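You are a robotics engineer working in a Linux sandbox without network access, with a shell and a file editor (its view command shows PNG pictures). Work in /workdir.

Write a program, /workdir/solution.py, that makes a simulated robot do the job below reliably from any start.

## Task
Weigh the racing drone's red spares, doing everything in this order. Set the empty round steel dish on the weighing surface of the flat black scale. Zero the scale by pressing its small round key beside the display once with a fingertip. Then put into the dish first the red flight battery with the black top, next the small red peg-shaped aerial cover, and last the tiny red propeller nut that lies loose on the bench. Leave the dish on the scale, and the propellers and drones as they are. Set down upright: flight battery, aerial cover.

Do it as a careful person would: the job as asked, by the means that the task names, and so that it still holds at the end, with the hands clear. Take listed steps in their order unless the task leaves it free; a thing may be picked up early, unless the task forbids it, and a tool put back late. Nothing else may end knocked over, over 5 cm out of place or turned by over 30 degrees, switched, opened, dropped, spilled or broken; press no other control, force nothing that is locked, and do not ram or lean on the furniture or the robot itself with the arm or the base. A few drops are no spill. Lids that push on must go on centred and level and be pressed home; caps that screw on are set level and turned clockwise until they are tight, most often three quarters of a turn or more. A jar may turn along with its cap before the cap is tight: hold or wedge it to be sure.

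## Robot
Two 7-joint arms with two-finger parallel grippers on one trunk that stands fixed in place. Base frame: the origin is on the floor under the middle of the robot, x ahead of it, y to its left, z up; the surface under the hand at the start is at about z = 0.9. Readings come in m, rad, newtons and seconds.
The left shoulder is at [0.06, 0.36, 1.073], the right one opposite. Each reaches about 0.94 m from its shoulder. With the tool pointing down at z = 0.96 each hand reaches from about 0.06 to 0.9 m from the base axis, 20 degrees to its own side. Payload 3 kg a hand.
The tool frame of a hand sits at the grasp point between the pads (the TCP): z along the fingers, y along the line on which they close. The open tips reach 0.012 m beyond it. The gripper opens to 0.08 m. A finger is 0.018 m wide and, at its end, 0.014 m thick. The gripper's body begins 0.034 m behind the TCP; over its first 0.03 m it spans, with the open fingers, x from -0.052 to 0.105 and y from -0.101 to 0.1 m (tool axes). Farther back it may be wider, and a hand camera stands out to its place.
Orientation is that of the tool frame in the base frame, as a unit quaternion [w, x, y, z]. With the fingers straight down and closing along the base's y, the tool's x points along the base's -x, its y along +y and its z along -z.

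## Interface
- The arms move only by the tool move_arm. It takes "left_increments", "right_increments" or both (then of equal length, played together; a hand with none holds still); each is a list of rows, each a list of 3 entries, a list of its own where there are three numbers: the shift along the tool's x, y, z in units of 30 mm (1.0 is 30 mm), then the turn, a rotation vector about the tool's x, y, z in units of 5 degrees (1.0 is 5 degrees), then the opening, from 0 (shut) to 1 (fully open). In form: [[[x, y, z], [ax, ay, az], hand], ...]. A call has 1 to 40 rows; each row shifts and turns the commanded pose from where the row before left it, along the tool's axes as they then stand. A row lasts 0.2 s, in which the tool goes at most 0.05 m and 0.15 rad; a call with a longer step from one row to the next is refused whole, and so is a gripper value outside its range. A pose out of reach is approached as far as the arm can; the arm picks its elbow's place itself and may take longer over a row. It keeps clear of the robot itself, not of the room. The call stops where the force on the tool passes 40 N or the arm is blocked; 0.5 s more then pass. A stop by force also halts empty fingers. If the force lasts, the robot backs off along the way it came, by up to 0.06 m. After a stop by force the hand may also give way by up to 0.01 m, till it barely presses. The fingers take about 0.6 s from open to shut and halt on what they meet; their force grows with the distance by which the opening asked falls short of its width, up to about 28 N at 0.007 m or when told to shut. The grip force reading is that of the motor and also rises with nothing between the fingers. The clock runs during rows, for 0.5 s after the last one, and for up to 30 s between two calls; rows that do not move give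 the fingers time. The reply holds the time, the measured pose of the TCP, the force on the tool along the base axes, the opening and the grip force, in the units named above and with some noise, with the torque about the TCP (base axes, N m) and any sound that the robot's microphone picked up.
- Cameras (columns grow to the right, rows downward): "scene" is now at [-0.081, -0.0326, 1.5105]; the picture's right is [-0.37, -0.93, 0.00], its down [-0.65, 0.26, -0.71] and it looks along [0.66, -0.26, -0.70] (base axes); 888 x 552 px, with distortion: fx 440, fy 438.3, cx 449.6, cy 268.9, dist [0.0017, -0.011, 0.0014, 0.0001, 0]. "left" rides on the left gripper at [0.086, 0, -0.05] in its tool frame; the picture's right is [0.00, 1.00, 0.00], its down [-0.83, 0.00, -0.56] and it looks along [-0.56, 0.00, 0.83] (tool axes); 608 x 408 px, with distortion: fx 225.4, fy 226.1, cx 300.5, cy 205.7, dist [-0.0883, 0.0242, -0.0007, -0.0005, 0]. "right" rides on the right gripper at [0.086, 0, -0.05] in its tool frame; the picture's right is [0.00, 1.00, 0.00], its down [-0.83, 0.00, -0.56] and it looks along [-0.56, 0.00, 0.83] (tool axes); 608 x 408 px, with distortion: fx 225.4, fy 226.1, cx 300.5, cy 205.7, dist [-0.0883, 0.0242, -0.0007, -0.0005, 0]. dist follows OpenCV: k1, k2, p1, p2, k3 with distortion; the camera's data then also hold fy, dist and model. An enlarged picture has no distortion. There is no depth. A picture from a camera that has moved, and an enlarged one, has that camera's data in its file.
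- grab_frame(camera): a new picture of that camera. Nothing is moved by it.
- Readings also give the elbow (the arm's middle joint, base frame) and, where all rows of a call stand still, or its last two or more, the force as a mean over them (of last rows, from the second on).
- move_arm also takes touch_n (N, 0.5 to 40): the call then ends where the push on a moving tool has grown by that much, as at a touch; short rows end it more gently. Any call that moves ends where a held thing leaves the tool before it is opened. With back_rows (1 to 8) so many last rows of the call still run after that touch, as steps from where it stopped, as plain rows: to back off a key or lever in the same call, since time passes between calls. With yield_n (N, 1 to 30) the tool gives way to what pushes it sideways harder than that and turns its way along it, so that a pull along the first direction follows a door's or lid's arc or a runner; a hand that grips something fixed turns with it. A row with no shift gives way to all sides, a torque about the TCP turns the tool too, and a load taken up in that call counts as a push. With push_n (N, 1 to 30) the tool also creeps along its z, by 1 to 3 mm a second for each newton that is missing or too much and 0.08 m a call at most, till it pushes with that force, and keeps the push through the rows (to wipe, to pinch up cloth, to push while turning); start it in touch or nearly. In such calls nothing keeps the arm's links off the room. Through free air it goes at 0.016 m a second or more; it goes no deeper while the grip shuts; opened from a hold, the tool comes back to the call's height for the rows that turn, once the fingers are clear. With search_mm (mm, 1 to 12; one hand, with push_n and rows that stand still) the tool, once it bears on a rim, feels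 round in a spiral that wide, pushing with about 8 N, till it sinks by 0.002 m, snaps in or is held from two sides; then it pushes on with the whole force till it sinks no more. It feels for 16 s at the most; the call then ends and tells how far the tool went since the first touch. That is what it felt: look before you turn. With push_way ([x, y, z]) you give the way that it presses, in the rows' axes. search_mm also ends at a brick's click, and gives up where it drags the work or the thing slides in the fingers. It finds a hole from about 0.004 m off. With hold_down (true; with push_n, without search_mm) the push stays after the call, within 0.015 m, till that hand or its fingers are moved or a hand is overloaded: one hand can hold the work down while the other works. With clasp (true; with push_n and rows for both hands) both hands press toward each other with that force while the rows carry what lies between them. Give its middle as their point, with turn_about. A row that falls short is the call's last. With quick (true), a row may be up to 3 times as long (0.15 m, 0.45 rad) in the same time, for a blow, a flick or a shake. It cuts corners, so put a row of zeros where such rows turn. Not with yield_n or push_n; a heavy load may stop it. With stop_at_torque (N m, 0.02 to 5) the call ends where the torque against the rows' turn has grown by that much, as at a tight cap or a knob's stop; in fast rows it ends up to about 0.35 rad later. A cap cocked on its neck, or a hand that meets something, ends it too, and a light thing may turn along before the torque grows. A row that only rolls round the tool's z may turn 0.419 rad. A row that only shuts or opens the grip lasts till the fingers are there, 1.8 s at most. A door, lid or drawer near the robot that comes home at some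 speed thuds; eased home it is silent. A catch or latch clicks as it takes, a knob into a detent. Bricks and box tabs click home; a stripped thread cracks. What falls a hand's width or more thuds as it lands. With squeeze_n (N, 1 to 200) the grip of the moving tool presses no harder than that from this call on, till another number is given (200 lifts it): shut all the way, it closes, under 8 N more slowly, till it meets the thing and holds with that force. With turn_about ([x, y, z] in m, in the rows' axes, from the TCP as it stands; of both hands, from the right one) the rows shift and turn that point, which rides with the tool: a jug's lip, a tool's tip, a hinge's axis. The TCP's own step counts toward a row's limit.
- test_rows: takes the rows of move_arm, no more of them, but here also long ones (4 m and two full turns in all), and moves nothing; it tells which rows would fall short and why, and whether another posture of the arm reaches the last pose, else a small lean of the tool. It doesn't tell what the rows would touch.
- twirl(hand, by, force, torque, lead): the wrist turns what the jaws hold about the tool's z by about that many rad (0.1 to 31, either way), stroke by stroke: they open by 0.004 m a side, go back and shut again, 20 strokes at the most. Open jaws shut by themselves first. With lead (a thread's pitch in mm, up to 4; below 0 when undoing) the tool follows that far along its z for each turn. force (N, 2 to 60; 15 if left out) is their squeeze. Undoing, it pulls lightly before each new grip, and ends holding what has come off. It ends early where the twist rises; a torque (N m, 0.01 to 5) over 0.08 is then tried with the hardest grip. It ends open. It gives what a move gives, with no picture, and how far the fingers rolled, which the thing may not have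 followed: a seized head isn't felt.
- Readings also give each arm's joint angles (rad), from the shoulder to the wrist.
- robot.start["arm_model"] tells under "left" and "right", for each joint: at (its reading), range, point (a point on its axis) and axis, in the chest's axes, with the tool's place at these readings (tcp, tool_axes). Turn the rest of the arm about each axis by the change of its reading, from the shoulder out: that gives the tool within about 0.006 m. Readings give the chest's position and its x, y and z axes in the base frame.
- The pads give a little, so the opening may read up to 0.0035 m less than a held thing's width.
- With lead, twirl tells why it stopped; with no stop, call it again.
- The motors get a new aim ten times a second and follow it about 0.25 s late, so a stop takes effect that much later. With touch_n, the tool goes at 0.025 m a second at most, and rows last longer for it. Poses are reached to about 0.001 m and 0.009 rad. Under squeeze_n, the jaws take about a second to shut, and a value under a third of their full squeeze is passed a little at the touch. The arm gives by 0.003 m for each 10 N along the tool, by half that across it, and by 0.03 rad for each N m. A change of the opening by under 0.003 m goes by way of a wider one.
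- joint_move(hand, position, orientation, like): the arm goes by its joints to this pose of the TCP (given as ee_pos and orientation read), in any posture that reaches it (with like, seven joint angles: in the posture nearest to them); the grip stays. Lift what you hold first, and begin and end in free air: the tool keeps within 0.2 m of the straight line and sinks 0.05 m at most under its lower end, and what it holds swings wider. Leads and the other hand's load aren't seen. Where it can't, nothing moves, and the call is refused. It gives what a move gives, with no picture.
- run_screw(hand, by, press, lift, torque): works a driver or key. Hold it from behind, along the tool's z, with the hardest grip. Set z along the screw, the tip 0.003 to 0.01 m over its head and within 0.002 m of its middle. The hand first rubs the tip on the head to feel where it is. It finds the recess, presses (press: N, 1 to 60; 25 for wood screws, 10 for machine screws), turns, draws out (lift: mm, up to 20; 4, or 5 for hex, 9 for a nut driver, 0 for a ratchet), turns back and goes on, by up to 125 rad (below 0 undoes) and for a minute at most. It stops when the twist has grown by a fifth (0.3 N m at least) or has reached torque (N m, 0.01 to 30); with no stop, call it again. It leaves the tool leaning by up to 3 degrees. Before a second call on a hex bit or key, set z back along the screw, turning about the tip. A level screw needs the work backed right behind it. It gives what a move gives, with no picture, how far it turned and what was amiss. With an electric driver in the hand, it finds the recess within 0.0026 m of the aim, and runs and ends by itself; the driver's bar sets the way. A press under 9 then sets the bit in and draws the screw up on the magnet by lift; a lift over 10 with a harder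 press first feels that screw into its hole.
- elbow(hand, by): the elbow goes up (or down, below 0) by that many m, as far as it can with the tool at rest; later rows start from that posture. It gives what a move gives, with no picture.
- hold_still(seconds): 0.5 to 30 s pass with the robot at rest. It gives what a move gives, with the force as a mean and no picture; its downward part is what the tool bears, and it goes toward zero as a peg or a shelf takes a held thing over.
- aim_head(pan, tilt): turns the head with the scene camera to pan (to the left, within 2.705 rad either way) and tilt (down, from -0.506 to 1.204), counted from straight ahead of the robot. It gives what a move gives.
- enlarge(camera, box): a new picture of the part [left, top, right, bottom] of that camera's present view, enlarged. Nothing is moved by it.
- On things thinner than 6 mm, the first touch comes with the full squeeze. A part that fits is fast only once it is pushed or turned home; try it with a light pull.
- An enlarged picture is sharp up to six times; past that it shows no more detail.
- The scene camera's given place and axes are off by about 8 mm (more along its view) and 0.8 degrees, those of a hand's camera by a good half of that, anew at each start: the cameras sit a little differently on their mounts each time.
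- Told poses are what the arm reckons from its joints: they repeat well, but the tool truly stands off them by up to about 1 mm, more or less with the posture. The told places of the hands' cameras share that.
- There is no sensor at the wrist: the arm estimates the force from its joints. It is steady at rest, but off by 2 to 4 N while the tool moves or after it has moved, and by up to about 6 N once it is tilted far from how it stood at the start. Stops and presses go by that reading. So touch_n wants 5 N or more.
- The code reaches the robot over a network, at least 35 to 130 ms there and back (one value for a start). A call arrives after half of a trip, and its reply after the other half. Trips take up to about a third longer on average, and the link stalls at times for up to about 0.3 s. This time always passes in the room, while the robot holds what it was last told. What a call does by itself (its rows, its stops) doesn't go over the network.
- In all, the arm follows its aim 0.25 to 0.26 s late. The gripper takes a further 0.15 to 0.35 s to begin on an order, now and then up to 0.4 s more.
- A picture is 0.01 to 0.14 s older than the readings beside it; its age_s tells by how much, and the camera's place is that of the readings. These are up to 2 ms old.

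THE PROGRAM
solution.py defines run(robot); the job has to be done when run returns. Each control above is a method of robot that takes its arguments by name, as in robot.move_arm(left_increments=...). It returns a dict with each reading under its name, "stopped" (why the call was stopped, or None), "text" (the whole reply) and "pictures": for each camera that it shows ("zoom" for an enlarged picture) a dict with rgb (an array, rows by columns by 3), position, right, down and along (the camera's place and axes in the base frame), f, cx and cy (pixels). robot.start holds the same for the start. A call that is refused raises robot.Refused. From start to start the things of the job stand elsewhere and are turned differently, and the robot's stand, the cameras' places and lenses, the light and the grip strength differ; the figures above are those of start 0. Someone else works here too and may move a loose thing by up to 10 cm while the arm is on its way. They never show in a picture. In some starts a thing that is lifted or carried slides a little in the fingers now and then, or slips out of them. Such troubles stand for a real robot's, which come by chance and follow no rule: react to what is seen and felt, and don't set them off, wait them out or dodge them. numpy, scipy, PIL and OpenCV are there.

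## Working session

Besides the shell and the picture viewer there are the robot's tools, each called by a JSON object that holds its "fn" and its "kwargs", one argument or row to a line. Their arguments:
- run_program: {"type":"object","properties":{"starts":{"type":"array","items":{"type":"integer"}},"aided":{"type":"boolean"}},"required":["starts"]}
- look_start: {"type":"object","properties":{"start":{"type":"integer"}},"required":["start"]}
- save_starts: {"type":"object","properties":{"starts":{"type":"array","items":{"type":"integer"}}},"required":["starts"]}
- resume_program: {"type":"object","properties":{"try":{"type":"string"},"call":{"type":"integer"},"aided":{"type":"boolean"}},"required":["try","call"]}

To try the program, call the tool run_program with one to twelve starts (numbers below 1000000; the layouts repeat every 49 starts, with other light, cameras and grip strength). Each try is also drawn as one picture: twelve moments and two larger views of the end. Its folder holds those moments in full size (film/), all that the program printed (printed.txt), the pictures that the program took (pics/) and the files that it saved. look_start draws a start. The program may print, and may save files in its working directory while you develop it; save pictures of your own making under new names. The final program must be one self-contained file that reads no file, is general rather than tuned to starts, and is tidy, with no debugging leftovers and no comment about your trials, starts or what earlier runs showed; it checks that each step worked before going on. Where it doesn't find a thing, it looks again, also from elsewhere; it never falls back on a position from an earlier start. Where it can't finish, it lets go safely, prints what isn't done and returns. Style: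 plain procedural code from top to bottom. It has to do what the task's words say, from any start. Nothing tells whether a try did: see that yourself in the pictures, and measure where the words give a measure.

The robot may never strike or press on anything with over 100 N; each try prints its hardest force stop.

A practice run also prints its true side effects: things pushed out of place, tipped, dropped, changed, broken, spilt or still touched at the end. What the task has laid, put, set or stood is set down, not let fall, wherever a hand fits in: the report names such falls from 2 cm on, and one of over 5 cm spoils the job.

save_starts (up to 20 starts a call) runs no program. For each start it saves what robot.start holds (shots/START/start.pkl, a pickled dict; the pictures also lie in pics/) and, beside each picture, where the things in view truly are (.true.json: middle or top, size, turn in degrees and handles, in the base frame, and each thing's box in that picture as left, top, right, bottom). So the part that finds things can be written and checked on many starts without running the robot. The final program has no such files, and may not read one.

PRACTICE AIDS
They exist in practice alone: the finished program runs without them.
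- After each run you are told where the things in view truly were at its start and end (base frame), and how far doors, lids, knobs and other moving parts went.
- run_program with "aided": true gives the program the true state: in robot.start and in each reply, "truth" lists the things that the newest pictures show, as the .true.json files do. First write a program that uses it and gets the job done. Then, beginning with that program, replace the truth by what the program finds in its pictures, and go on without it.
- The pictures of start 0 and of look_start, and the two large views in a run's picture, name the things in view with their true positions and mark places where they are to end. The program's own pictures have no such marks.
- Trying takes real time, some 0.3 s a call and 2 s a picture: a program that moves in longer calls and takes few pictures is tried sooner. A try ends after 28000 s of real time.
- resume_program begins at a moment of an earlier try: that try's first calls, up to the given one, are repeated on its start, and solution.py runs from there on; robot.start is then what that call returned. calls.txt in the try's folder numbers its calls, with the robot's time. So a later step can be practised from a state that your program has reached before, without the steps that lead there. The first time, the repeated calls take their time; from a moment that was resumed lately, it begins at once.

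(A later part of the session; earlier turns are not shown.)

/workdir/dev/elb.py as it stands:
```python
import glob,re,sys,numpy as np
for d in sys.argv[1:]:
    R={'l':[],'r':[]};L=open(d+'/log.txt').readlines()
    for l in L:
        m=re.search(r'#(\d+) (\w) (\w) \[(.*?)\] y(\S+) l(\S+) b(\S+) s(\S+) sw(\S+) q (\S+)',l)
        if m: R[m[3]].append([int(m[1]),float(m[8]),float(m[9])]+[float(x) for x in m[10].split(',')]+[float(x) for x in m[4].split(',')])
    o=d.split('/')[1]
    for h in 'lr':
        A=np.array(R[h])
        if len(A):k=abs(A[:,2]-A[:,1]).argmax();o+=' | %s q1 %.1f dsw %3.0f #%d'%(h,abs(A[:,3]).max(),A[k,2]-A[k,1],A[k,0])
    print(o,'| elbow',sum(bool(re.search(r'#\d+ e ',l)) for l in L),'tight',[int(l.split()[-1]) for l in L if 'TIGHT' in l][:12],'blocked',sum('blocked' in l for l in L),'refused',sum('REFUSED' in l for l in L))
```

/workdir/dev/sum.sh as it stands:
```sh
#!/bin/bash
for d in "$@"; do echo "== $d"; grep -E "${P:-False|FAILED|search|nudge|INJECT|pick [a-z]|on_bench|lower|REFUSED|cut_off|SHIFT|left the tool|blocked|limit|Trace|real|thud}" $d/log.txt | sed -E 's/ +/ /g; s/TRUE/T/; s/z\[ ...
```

{"fn": "resume_program", "kwargs": {
  "try": "052_start1019",
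  "call": 379,
  "aided": true
}}

```text
start 1019: the program ran to its end; ended at 1064 s after 192 calls; force stops 0; side effects: red nut was dropped, not set down; propeller nut was let fall 5 cm into its place; picture: runs/058_start1019/film.png
truly, at the start (base frame, m): steel parts dish middle [0.47, -0.27, 0.921], turned -90.0 degrees; kitchen scale pan top [0.432, 0.01, 0.918], turned 90.0 degrees; kitchen scale tare button middle [0.524, 0.058, 0.919], slid to -0.0 (shut 0.0, open 0.002); flight battery middle [0.602, -0.282, 0.939], turned -49.0 degrees; dish top [0.47, -0.27, 0.914], turned -90.0 degrees; aerial cover middle [0.927, -0.027, 0.914], turned -90.0 degrees; propeller nut middle [0.477, -0.126, 0.903], turned -90.0 degrees; propeller nut middle [0.521, 0.151, 1.072], turned -90.0 degrees; research drone rear right motor middle [0.521, 0.151, 1.054], turned to -0.0 degrees (shut 0.0, open 360.0); propeller nut middle [0.389, -0.393, 0.993], turned -90.0 degrees; large anticlockwise propeller middle [0.372, -0.403, 0.986], turned -150.0 degrees; propeller nut middle [0.35, 0.233, 1.072], turned -90.0 degrees; survey drone front right motor middle [0.389, -0.393, 0.976], turned to 0.0 degrees (shut 0.0, open 360.0); propeller nut middle [0.598, -0.375, 0.993], turned -90.0 degrees; research drone front right motor middle [0.35, 0.233, 1.054], turned to -0.0 degrees (shut 0.0, open 360.0); large clockwise propeller middle [0.616, -0.383, 0.986], turned -22.0 degrees
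truly, at the end (base frame, m): steel parts dish middle [0.429, 0.006, 0.939], turned -64.0 degrees; kitchen scale pan top [0.432, 0.01, 0.918], turned 90.0 degrees; kitchen scale tare button middle [0.524, 0.058, 0.919], slid to -0.0 (shut 0.0, open 0.002); flight battery middle [0.399, 0.027, 0.971], turned 29.0 degrees; dish top [0.429, 0.006, 0.932], turned -64.0 degrees; aerial cover middle [0.461, -0.011, 0.946], turned -170.0 degrees; propeller nut middle [0.48, 0.462, 1.072], turned -90.0 degrees; research drone front left motor middle [0.48, 0.462, 1.054], turned to -0.0 degrees (shut 0.0, open 360.0); usb plug middle [0.398, 0.402, 1.019], turned -122.0 degrees; usb plug middle [0.375, 0.386, 1.017], turned -122.0 degrees; usb cable middle [0.416, 0.423, 1.004]; usb plug middle [0.362, 0.369, 1.016], turned -122.0 degrees; usb cable middle [0.359, 0.409, 0.997]; propeller nut middle [0.389, -0.393, 0.993], turned -90.0 degrees; propeller nut middle [0.35, 0.233, 1.072], turned -90.0 degrees; large anticlockwise propeller middle [0.372, -0.403, 0.986], turned -150.0 degrees
truly, parts that move: kitchen scale tare button slides from 0 (shut) to 2 (open) mm: -0 at the start, -0 to -0 on the way, -0 at the end; research drone rear right motor turns from 0 (shut) to 360 (open) degrees: -0 at the start, -0 to -0 on the way, -0 at the end; survey drone front right motor turns from 0 (shut) to 360 (open) degrees: 0 at the start, 0 to 0 on the way, 0 at the end; research drone front right motor turns from 0 (shut) to 360 (open) degrees: -0 at the start, -0 to -0 on the way, -0 at the end; far racing drone front right motor turns from 0 (shut) to 360 (open) degrees: -0 at the start, -0 to -0 on the way, -0 at the end; far racing drone rear right motor turns from 0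 (shut) to 360 (open) degrees: -0 at the start, -0 to -0 on the way, -0 at the end; far racing drone front left motor turns from 0 (shut) to 360 (open) degrees: -0 at the start, -0 to -0 on the way, -0 at the end; survey drone front left motor turns from 0 (shut) to 360 (open) degrees: 0 at the start, 0 to 0 on the way, 0 at the end
```

```bash
cd /workdir && P='untwist|TIGHT|FAILED|SHIFT|blocked|limit|Trace|REFUSED' bash dev/sum.sh runs/058_start1019; python dev/elb.py runs/058_start1019 runs/05[467]*; grep -E '#[0-9]+ e ' -B1 runs/058_start1019/log.txt | grep -v '^--' | cut -c1-150 | head -20
```

```text
== runs/058_start1019
 683 untwist [ 2.686 -0.951 -2.004 1.276 -1.107 1.443 -1.436]
 691 untwist -> [ 0.286 0.71 -0.094 0.555 -0.197 1.792 -1.934]
058_start1019 | r q1 2.9 dsw -72 #3 | elbow 0 tight [] blocked 0 refused 0
054_start1019 | l q1 0.7 dsw  -8 #295 | r q1 1.5 dsw -64 #236 | elbow 1 tight [] blocked 0 refused 0
054_start1021 | l q1 1.1 dsw -21 #228 | r q1 0.4 dsw  44 #104 | elbow 1 tight [] blocked 0 refused 0
056_start1019 | l q1 0.6 dsw -19 #15 | r q1 0.8 dsw -24 #22 | elbow 1 tight [] blocked 0 refused 0
057_start1021 | l q1 1.0 dsw -13 #73 | r q1 0.5 dsw -21 #17 | elbow 0 tight [] blocked 0 refused 0
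```

```bash
cd /workdir && cat build.sh && ./build.sh final && wc solution.py && awk 'length>120{print FILENAME": "FNR": "length}' solution.py; grep -n -i -E "debug|trial|start [0-9]|run [0-9]|truth|open\(|imwrite|save" solution.py | head -20; ls src; ls runs | tail -5
```

```text
#!/bin/bash
# build.sh dev | final
cd /workdir
if [ "$1" = dev ]; then cat src/[a-z]_*.py > solution.py; else cat src/[a-y]_*.py | grep -v '#DEBUG' | sed -e :a -e '/^\n*$/{$d;N;ba' -e '}' > solution.py; fi
python -c "import ast;ast.parse(open('solution.py').read())"; wc -l solution.py
1620 solution.py
 1620 10117 78512 solution.py
a_head.py
b_pictures.py
c_plan.py
d_move.py
e_job.py
z_dev.py
054_start1021
055_start1021
056_start1019
057_start1021
058_start1019
```

```bash
cd /workdir && sed -n 1,520p solution.py
```

```text
"""Weigh the racing drone's red spares.

The hands first fly over the bench to calibrate the cameras, map the clutter and find the
things. Every grasp and set-down is then chosen for its clearance in that map, corrected by a
close look, and checked by the finger gap and by another look.
"""
import itertools

import cv2
import numpy as np
from scipy import ndimage
from scipy.optimize import least_squares
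from scipy.spatial import KDTree
from scipy.spatial.transform import Rotation

UP = np.array([0.0, 0.0, 1.0])
BENCH = 0.9
SIDE = {'left': 1, 'right': -1}
SPARES = ('battery', 'cover', 'nut')

# Shapes of the things, each in a frame at the middle of its foot with z up.
HEIGHT = {'scale': 0.018, 'dish': 0.042, 'battery': 0.074, 'cover': 0.029, 'nut': 0.007}
RADIUS = {'scale': 0.095, 'dish': 0.074, 'battery': 0.025, 'cover': 0.0125, 'nut': 0.006}
DISH_FLOOR = (0.0615, 0.014)                # radius and height
DISH_FOOT = 0.059                           # radius of its underside
PAN = np.array([-0.018, 0.0, 0.018])        # middle of the weighing surface
KEY = np.array([0.074, 0.049, 0.021])       # top of the zero key
DISPLAY = np.array([0.074, 0.0, 0.018])     # middle of the display
ZERO_WRITING = 0.036                        # "0 g" is shorter than this on it, a weight is longer

# The grid over the bench in which the clutter is mapped.
CELL = 0.004
CORNER = np.array([0.14, -0.62, BENCH])
CELLS = np.array([240, 300, 90])

# Directions, spread evenly over the sphere, from which the things' outlines are tabulated.
SIGHTS = np.array([(np.sqrt(1 - z * z) * np.cos(2.39996 * k), np.sqrt(1 - z * z) * np.sin(2.39996 * k), z)
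                   for k, z in enumerate(np.linspace(-1, 1, 400))])

rng = np.random.default_rng(0)
state = {}      # the robot, its last readings and the maps
mounts = {}     # camera -> shift and turn of the camera on its mount
gains = {}      # camera -> white balance
things = {}     # name -> (position, axes) where it was last seen
arms = {}       # hand -> commanded opening, elbow swivel and load


# ---------------------------------------------------------------- geometry

def unit(v):
    return v / np.maximum(np.linalg.norm(v, axis=-1, keepdims=True), 1e-9)


def dot(a, b):
    return (a * b).sum(-1, keepdims=True)


def norm(v):
    return np.linalg.norm(v, axis=-1)


def ramp(x, zero, one):
    return np.clip((x - zero) / (one - zero), 0, 1)


def apply(axes, v):
    return (axes @ np.asarray(v)[..., None])[..., 0]


def placed(position, axes, points):
    """Points given in a frame, or in each of many frames, as they lie in the base frame."""
    return position[..., None, :] + points @ np.swapaxes(axes, -1, -2)


def turn(order, *degrees):
    """Rotation matrices from Euler angles, which may be arrays."""
    angles = np.stack(np.broadcast_arrays(*degrees), -1).astype(float)
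    return Rotation.from_euler(order, angles, degrees=True).as_matrix()


def spin(yaw):
    return turn('ZX', yaw, 0)


def tool_axes(yaw, lean=0, bank=0):
    """Fingers down, turned by yaw, banked along the closing line and leant about it."""
    return turn('ZXY', yaw, bank, lean) @ np.diag([-1.0, 1.0, -1.0])


def lattice(*ticks):
    return np.stack(np.meshgrid(*ticks, indexing='ij'), -1).reshape(-1, len(ticks))


def block(*excess):
    """Signed distance to a box or cylinder, from the excess over each of its bounds."""
    excess = np.stack(excess)
    return np.sqrt((np.maximum(excess, 0) ** 2).sum(0)) + np.minimum(excess.max(0), 0)


def solid(name, points):
    """Signed distance to a thing from points in its own frame."""
    x, y, z = np.moveaxis(points, -1, 0)
    r, level = np.hypot(x, y), np.maximum(-z, z - HEIGHT[name])
    if name == 'scale':
        return block(block(abs(x) - 0.08, abs(y) - 0.059) - 0.015, level)
    if name == 'battery':
        return block(abs(x) - 0.0172, abs(y) - 0.0155, level + 0.002) - 0.002
    if name == 'dish':
        wall = 0.94 * (r - RADIUS[name]) + 0.34 * (HEIGHT[name] - z)
        return np.minimum(block(abs(wall + 0.001) - 0.0015, level),
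                          block(wall, np.maximum(-z, z - DISH_FLOOR[1])))
    shaft, flange = (0.008, 0.003) if name == 'cover' else (0.0042, 0.002)
    return np.minimum(block(r - shaft, level), block(r - RADIUS[name], np.maximum(-z, z - flange)))


def distance_to(name, points):
    position, axes = things[name]
    return solid(name, (points - position) @ axes)


def point_of(name, local):
    position, axes = things[name]
    return position + apply(axes, local)


def middle(name):
    return point_of(name, UP * HEIGHT[name] / 2)


def ground(name, points):
    """The points, lowered onto what would bear that thing there: bench, scale or dish."""
    high, points = points[..., 2] > BENCH + 0.007, points * [1, 1, 0] + UP * BENCH
    if name != 'scale':
        points[..., 2] += HEIGHT['scale'] * (high & (distance_to('scale', points + UP * 0.01) < 0))
    if name not in ('scale', 'dish'):
        floor = point_of('dish', UP * DISH_FLOOR[1])
        inside = norm((points - floor)[..., :2]) < DISH_FLOOR[0]
        points[..., 2] = np.where(inside, floor[2], points[..., 2])
    return points


# ---------------------------------------------------------------- pictures

def make_view(camera, picture):
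    """An undistorted picture with its camera's data and a mask of the usable pixels."""
    lens = np.array([[picture['f'], 0, picture['cx']],
                     [0, picture.get('fy', picture['f']), picture['cy']], [0, 0, 1.0]])
    distortion = np.array(picture.get('dist', np.zeros(5)), float)
    rgb = cv2.undistort(np.asarray(picture['rgb'], np.uint8), lens, distortion)
    view = {'camera': camera, 'lens': lens, 'rgb': rgb, 'seen': np.ones(rgb.shape[:2], np.uint8),
            'enough': 0.6, 'position': np.array(picture['position'], float),
            'axes': np.column_stack([picture['right'], picture['down'], picture['along']])}
    correct_mount(view)
    return view


def correct_mount(view):
    """Work out a view's eye and projection from how its camera truly sits."""
    error = mounts[view['camera']]
    view['eye'] = view['position'] + view['axes'] @ error[:3]
    view['matrix'] = view['lens'] @ (view['axes'] @ Rotation.from_rotvec(error[3:]).as_matrix()).T


def project(view, points):
    pixel = (points - view['eye']) @ view['matrix'].T
    return pixel[..., :2] / np.maximum(pixel[..., 2:], 1e-3)


def pixels(view, points):
    """Rows and columns of points in a view, and which of them it shows."""
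    pixel = project(view, points).round().astype(int)
    height, width = view['seen'].shape
    row, column = pixel[..., 1].clip(0, height - 1), pixel[..., 0].clip(0, width - 1)
    return row, column, (row == pixel[..., 1]) & (column == pixel[..., 0]) & (view['seen'][row, column] > 0)


def mask(view, points):
    """Mark the part of a view that these points enclose as unusable."""
    cv2.fillConvexPoly(view['seen'], cv2.convexHull(project(view, points).astype(np.int32)), 0)


def mask_fingers(view, position, axes, gap):
    for side in (-1, 1):
        corners = np.array([(x, side * (gap / 2 + y), z)
                            for z, wide, thick in ((0.013, 0.011, 0.017), (-0.034, 0.015, 0.045))
                            for x in (-wide, wide) for y in (-0.002, thick)])
        mask(view, position + corners @ axes.T)


def mask_load(name, view):
    """A copy of a view without the things that stand on this one; less of it then has to show."""
    view = dict(view, seen=view['seen'].copy())
    for other, (foot, _) in things.items():
        if foot[2] > things[name][0][2] + 0.01 and norm(foot - things[name][0]) < RADIUS[name]:
            mask(view, point_of(other, 1.1 * hull(other)))
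            view['enough'] = 0.15
    return view


def calibrate(views):
    """Find how the cameras sit on their mounts: rays to the same feature have to meet."""
    sift, features = cv2.SIFT_create(contrastThreshold=0.015, enable_precise_upscale=True), []
    for view in views:
        grey = 255 * (cv2.cvtColor(view['rgb'], cv2.COLOR_RGB2GRAY) / 255) ** 0.7
        keys, codes = sift.detectAndCompute(grey.astype(np.uint8), view['seen'])
        features.append(([(*key.pt, 1) for key in keys], np.sqrt(codes / codes.sum(1, keepdims=True))))
    pairs, spots = [], []
    for i, j in itertools.combinations(range(len(views)), 2):
        if norm(views[i]['eye'] - views[j]['eye']) > 0.02:
            for best, second in cv2.BFMatcher().knnMatch(features[i][1], features[j][1], k=2):
                if best.distance < 0.75 * second.distance:
                    pairs.append((i, j))
                    spots.append((features[i][0][best.queryIdx], features[j][0][best.trainIdx]))
    pairs, spots = np.array(pairs), np.array(spots)

    def misses(errors):
        mounts.update(zip(mounts, errors.reshape(3, 6)))
        for view in views:
            correct_mount(view)
        rays = unit(apply(np.linalg.inv([view['matrix'] for view in views])[pairs], spots))
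        base = np.diff(np.array([view['eye'] for view in views])[pairs], axis=1)
        skew = dot(np.cross(rays[:, 0], rays[:, 1]), base[:, 0])[:, 0]
        return np.r_[225 * skew / norm(norm(np.cross(base, rays))), errors / 0.02]

    errors = np.zeros(18)
    for limit in (10, 1.5, 0.8):
        good = abs(misses(errors)[:len(pairs)]) < limit
        pairs, spots = pairs[good], spots[good]
        errors = least_squares(misses, errors, loss='soft_l1', f_scale=0.3, x_scale=0.005).x
    misses(errors)


def white_balance(views):
    """Channel gains that give the bench, which fills most of these views, its beige."""
    points = lattice(np.arange(0.35, 0.85, 0.01), np.arange(-0.3, 0.3, 0.01), [BENCH])
    colours = []
    for view in views:
        row, column, shown = pixels(view, points)
        colours.append(view['rgb'][row, column][shown] + 0.5)
    colours = np.vstack(colours)
    colours = colours[(colours[:, 1] > 105) & (colours[:, 1] < 215)]
    return np.median((colours[:, 1:2] + [14, 0, -21]) / colours, 0).astype(np.float32)


RED, DARK, PALE, GREEN, GLOSSY, BARE, NOT_RED, PLAIN = range(8)


def balanced(view):
    return cv2.GaussianBlur(view['rgb'].astype(np.float32), (0, 0), 0.7) * gains[view['camera']]


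def classify(view):
    """Give each pixel its share in the classes above."""
    r, g, b = cv2.split(balanced(view))
    tinge = g - (r + b) / 2
    red = ramp((r - 1.5 * g + 0.5 * b) / (r + 25), 0.1, 0.38)
    bare = (ramp((r - b) / np.minimum(0.2 * g + 3, 17), 0.75, 1.25) * ramp(r - b, 60, 50)
            * ramp(abs(tinge - 3), 11, 7) * ramp(g, 32, 45) * (1 - red))
    grey = (1 - bare) * (1 - red)
    dark = grey * ramp(g, 110, 60)
    green = ramp(tinge, 3, 8) * ramp(g - r, 0, 5) * ramp(g - r, 40, 30) * ramp(g, 60, 90)
    view['classes'] = (255 * cv2.merge([
        red, dark, (1 - red) * ramp(g, 60, 100), green, (grey * (1 - green) + dark) / 2,
        bare, 1 - red, (1 - red) * (1 - 0.7 * grey * ramp(g, 80, 45))])).astype(np.uint8)


def edges(view):
    """Each pixel's edge as a complex number: its strength, at twice the angle at which it runs."""
    light = cv2.GaussianBlur(np.log(balanced(view)[..., 1] + 30), (0, 0), 0.6)
    edge = cv2.Sobel(light, -1, 0, 1) - 1j * cv2.Sobel(light, -1, 1, 0)
    return ndimage.gaussian_filter(ramp(abs(edge), 0.05, 0.3) * np.exp(2j * np.angle(edge)), 1.5)


# ---------------------------------------------------------------- the map of the clutter

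def bareness(view, points):
    """How many of the nine pixels at each point show bare bench.

    Low down, a patch too bright to have a colour counts too; high up, not even the bench's colour does.
    """
    row, column, shown = pixels(view, points)
    beige, glare = view['classes'][..., BARE] > 128, ndimage.grey_opening(view['rgb'][..., :2].min(-1), 9) > 240
    low, high = (ndimage.convolve(bare.astype(int), np.ones((3, 3), int)) for bare in (beige | glare, beige))
    height = points[:, 2] - BENCH
    return np.where(height < 0.06, low[row, column], high[row, column]) * (shown & (height < 0.2))


def stereo_points(first, second):
    """Points on whatever is not bare bench, from two views side by side."""
    base = second['eye'] - first['eye']
    right, focal = unit(base), 300
    down = unit(np.cross(first['matrix'][2], right))
    level = np.array([[focal, 0, 500], [0, focal, 270], [0, 0, 1]]) @ [right, down, np.cross(right, down)]
    pair = [cv2.warpPerspective((255 * ramp(balanced(view), 0, 255) ** 0.6).astype(np.uint8),
                                level @ np.linalg.inv(view['matrix']), (900, 540)) for view in (first, second)]
    matcher = cv2.StereoSGBM_create(0, 96, 5, 300, 2400, 1, uniquenessRatio=12, speckleWindowSize=60,
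                                    speckleRange=1, mode=cv2.STEREO_SGBM_MODE_HH)
    shift = np.zeros(pair[0].shape[:2])
    for top in range(0, 512, 128):      # in overlapping strips, which takes far less memory
        shift[top + 14:top + 142] = matcher.compute(*(image[top:top + 156] for image in pair))[14:142] / 16
    row, column = np.nonzero(shift > 15)
    depth = focal * norm(base) / shift[row, column]
    points = first['eye'] + depth[:, None] * np.c_[column, row, np.ones(len(row))] @ np.linalg.inv(level).T
    for view in (first, second):
        points = points[pixels(view, points)[2] & (bareness(view, points) == 0)]
    return points


def cells_of(points):
    index = ((points - CORNER) / CELL).round().astype(int).clip(0, CELLS - 1)
    return index[..., 0], index[..., 1], index[..., 2]


def seen_through(views, points):
    """In how many of the views bare bench shows at these points."""
    return sum(bareness(view, points) == 9 for view in views)


def map_heights(views):
    """The height of the clutter over each cell of the bench, and where the bench is bare."""
    hits, votes = np.zeros(CELLS, np.uint8), np.zeros(CELLS, np.uint8)
    for first, second in zip(views[::2], views[1::2]):
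        points = stereo_points(first, second)
        hit = np.zeros(CELLS, np.uint8)
        hit[cells_of(points[((points > CORNER) & (points < CORNER + CELL * CELLS)).all(1)])] = 1
        hits += hit
        votes += ndimage.maximum_filter(hit, (1, 1, 3))
    cells = np.argwhere((votes >= 2) & (2 * hits > ndimage.maximum_filter(hits, (1, 1, 5))))
    cells = cells[seen_through(views, CORNER + CELL * cells) < 3]
    cells = cells[KDTree(cells).query_ball_point(cells, 2, np.inf, return_length=True) > 6]
    state['heights'] = np.zeros(CELLS[:2])
    np.maximum.at(state['heights'], (cells[:, 0], cells[:, 1]), CELL * cells[:, 2])
    state['bare'] = seen_through(views, bench_cells().reshape(-1, 3)).reshape(CELLS[:2]) >= 3


def bench_cells():
    return CORNER + CELL * lattice(range(CELLS[0]), range(CELLS[1]), [0]).reshape(*CELLS[:2], 3)


def map_clutter():
    """Take the things of the job out of the map, and tabulate the distance to what is left."""
    heights, bare = state['heights'], state['bare']
    for name, (position, _) in things.items():
        if name == 'scale':
            under = distance_to(name, bench_cells()) < 0.008
        else:
            under = norm(bench_cells() - position) < RADIUS[name] + (0.005 if name == 'cover' else 0.012)
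        low = under & (heights < min(HEIGHT[name] + 0.035, 0.082))
        heights[low], bare[low] = 0, True
        patches = ndimage.label(heights, np.ones((3, 3)))[0]
        heights[~np.isin(patches, patches[~under])] = 0     # what is higher stays only if it reaches in from outside
    low = heights < 0.06                                    # lone spikes on low clutter are noise
    heights[low] = np.minimum(heights, ndimage.percentile_filter(heights, 75, 5).clip(CELL))[low]
    tall = heights * (heights > 0.1)                        # so are holes in tall clutter
    np.maximum(heights, ndimage.grey_closing(tall, 5), out=heights)
    unseen = ndimage.distance_transform_edt(~bare & (heights == 0), CELL) > 0.014
    front = np.argmax(bare.mean(1) > 0.6)                   # before the bench's front edge there is only free space
    unseen[:front + 15] = bare[:front] = False
    heights[unseen] = 0.3                                   # what could not be measured counts as tall
    levels, squares = CELL * np.arange(CELLS[2], dtype=np.float32), np.ones(CELLS, np.float32)
    for k, level in enumerate(levels):
        aside = ndimage.distance_transform_edt(heights < max(level, CELL) - CELL / 2, CELL).astype(np.float32)
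        if not aside.all():
            np.minimum(squares[..., k:], aside[..., None] ** 2 + (levels[k:] - level) ** 2, out=squares[..., k:])
    state['room'] = np.sqrt(squares, out=squares)


# ---------------------------------------------------------------- finding the things

def outline(name, eyes, rays):
    """Cast rays from each eye (in the thing's frame) at a thing.

    Gives the points where they hit it or just pass it, and the class that a picture should show
    there; rays that pass far off come last, with the class -1.
    """
    margin = {'scale': 0.008, 'battery': 0.005}.get(name, 0.0035)
    centre = UP * HEIGHT[name] / 2
    reach = np.hypot(RADIUS[name] * (1.25 if name == 'scale' else 1), centre[2]) + margin
    sight = unit(centre - eyes)[:, None]
    across = unit(np.cross(sight, [0.31, 0.53, 0.79]))
    k = np.random.default_rng(0).permutation(rays)[:, None]
    points = centre + reach * np.sqrt(k / rays) * (np.cos(2.39996 * k) * across
                                                   + np.sin(2.39996 * k) * np.cross(sight, across))
    way = unit(points - eyes[:, None])
    points = points - reach * way
    nearest, miss = points.copy(), np.ones(points.shape[:2])
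    for _ in range(32):
        distance = solid(name, points)
        closer = distance < miss
        nearest[closer], miss[closer] = points[closer], distance[closer]
        points += way * (np.maximum(distance, reach / 25) * (distance > 1e-4))[..., None]
    x, y, z = np.moveaxis(nearest, -1, 0)
    paint, backdrop = RED, NOT_RED
    if name == 'scale':
        paint, backdrop = np.where((abs(x - DISPLAY[0]) < 0.0125) & (abs(y) < 0.03), GREEN, GLOSSY), BARE
    elif name == 'battery':
        label = (abs(y) > 0.016) & (abs(x) < 0.0155)
        black = (abs(z - 0.0355) > 0.033) | (label & (abs(z - 0.039) > 0.023))
        paint, backdrop = np.where(black, DARK, np.where(label, PALE, RED)), PLAIN
    paint = np.where(miss <= 1e-4, paint, np.where(miss < margin, backdrop, -1))
    order = np.argsort(paint < 0, axis=1, kind='stable')[:, :(paint >= 0).sum(1).max()]
    return np.take_along_axis(nearest, order[..., None], 1), np.take_along_axis(paint, order, 1)


def agreement(view, positions, axes, points, paint):
    """How well one view shows an outline in each of these poses: 0 to 1, or -1 out of sight."""
    row, column, shown = pixels(view, positions[:, None] + points @ axes.transpose(0, 2, 1))
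    value = view['classes'][row, column, paint]
    score, weights, around = 0, 1e-6, 1
    for kind in np.flatnonzero(np.bincount(paint.ravel() + 1)[1:]):
        used = shown & (paint == kind)
        area = used.sum(1)
        share = (value * used).sum(1) / np.maximum(255 * area, 1)
        if kind >= BARE:
            around = {BARE: 0.7 + 0.3 * share, NOT_RED: share ** 2, PLAIN: np.sqrt(share)}[kind]
        else:
            weight = (paint == kind).sum(1) * {RED: 3, GREEN: 10}.get(kind, 1)
            weight = np.sqrt(weight) if kind in (RED, DARK, PALE) else weight
            score, weights = score + weight * np.log(0.05 + 0.95 * share), weights + weight
    in_sight = (shown & (paint >= 0)).sum(1) > view['enough'] * (paint >= 0).sum(1)
    return np.where(in_sight, np.exp(score / weights) * around, -1)


def consensus(scores):
    """The mean over the better views, since others may be blocked; two at least, if there are two."""
    scores = -np.sort(-np.array(scores), 0)
    needed = np.maximum(np.ceil((scores >= 0).sum(0) * 0.6), min(2, len(scores)))
    return (scores.clip(0) * (np.arange(len(scores))[:, None] < needed)).sum(0) / needed


def resting_poses(name):
    """The ways a thing can rest: its axes, and the height of its middle over the ground."""
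    yaws = {'scale': range(0, 360, 15), 'battery': range(0, 180, 20)}.get(name, [0])
    poses = [(spin(yaw), HEIGHT[name] / 2) for yaw in yaws]
    lying = {'battery': [(90, 0, 0.019), (90, 90, 0.019)], 'cover': [(100, 0, 0.01)]}.get(name, [])
    return poses + [(turn('ZYZ', yaw, tip, roll), height)
                    for tip, roll, height in lying for yaw in range(0, 360, 30)]


def dish_rests(spots):
    """Positions and axes of the dish at rest over these spots: level, or leaning on the scale's edge."""
    probes = spots * [1, 1, 0] + UP * (BENCH + 0.01)
    gap, ahead, aside = (distance_to('scale', probes + step) for step in (0, (1e-4, 0, 0), (0, 1e-4, 0)))
    edge = unit(np.c_[gap - aside, ahead - gap, 0 * gap])
    tilt = np.where((gap >= 0) & (gap < DISH_FOOT), np.arctan2(HEIGHT['scale'], gap + DISH_FOOT), 0)[:, None]
    return ground('dish', probes) + UP * DISH_FOOT * np.sin(tilt), Rotation.from_rotvec(edge * tilt).as_matrix()


def locate_dish(views, near, reach):
    """The best fit of the dish. As it mirrors what is around it, only its rim and the edge of its floor count."""
    ring = spin(np.arange(0, 360, 8))[..., 0]
    circles = np.r_[RADIUS['dish'] * ring + UP * HEIGHT['dish'], DISH_FLOOR[0] * ring[::2] + UP * DISH_FLOOR[1]]

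    def edge_shares(view, positions, axes):
        edge = edges(view)
        for part in np.array_split(np.arange(len(axes)), len(axes) // 2000 + 1):
            points = placed(positions[part], axes[part], circles)
            row, column, shown = pixels(view, points)
            tangent = (project(view, points + 0.01 * np.cross(UP, circles)) - project(view, points)) @ [1, 1j]
            along = (edge[row, column] * np.exp(-2j * np.angle(tangent))).real * shown
            yield np.where(shown.mean(1) > 0.5, along.sum(1).clip(0) / (shown.sum(1) + 1), -1)

    for step in (0.005, 0.001):
        ticks = np.arange(-reach, reach, step)
        positions, axes = dish_rests(near + lattice(ticks, ticks, [0]))
        score = consensus([np.concatenate(list(edge_shares(view, positions, axes))) for view in views])
        near, reach = positions[score.argmax()], step
    return score.max(), near, axes[score.argmax()]


def refine(name, views, position, axes, spread):
    """Slide and turn a pose over the ground till it fits best: score, position, axes."""
    if name == 'dish':
        return locate_dish(views, position, 0.015)
    centre = UP * HEIGHT[name] / 2
    pivot = position + axes @ centre
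    views = [view for view in views if pixels(view, pivot)[2]] or views
    play = 0.1 if name == 'scale' else 0.25 * (name == 'battery' or axes[2, 2] < 0.9)
    for shrink in (1, 0.7, 0.45, 0.3, 0.15):
        angles = np.unique(np.linspace(-play, play, 5)) * shrink
        turned = Rotation.from_rotvec(angles[:, None] * UP).as_matrix() @ axes
        which = np.arange(150) % len(turned)
        pivots = pivot + np.cross(rng.normal(size=(150, 3)), UP) * spread * shrink
        pivots[:len(turned)] = pivot
        scores = []
        for view in views:
            points, paint = outline(name, (view['eye'] - pivot) @ turned + centre, 500 + 3000 // len(views))
            scores.append(agreement(view, pivots - turned[which] @ centre, turned[which], points[which], paint[which]))
        score = consensus(scores)
        pivot, axes = pivots[score.argmax()], turned[which[score.argmax()]]
    return score.max(), pivot - axes @ centre, axes


def plug_at_foot(views, position, axes):
    """A pose of the lying battery, turned end for end unless the yellow plug shows at its foot."""
    ticks = np.arange(-0.024, 0.025, 0.003)
    end, yellow = lattice(ticks, ticks, [0, 0.005, 0.01]), np.zeros(2)
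    for view in views:
        row, column, shown = pixels(view, position + np.array([end, UP * HEIGHT['battery'] - end]) @ axes.T)
        r, g, b = np.moveaxis(balanced(view)[row, column], -1, 0)
        yellow += (shown & (g > 0.72 * r) & (g > 1.5 * b + 10)).sum(1)
    if yellow[1] > yellow[0]:
        return position + HEIGHT['battery'] * axes[:, 2], axes * [-1, 1, -1]
    return position, axes


def locate(name, views, near, reach):
    """The best fit of a thing within reach of a point: its score, position and axes."""
    if name == 'dish':
        return locate_dish(views, near, reach)
    step = min(RADIUS[name] / 3, 0.012 if name == 'scale' else 0.006)
    ticks = np.arange(-reach, reach, step)
    spots = ground(name, near + lattice(ticks, ticks, [0.1]))
    kind, hints, looks = GLOSSY if name == 'scale' else RED, 0, 0
    for view in views:
        row, column, shown = pixels(view, spots + UP * min(HEIGHT[name] / 2, 0.025))
        hint = (shown & (view['classes'][row, column, kind] > 80)).reshape(len(ticks), -1)
        hints = hints + ndimage.maximum_filter(hint, 9 if name == 'battery' else 3).ravel() * shown
        looks = looks + shown
    clutter = ndimage.minimum_filter(state['heights'], 5)[cells_of(spots)[:2]]
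```

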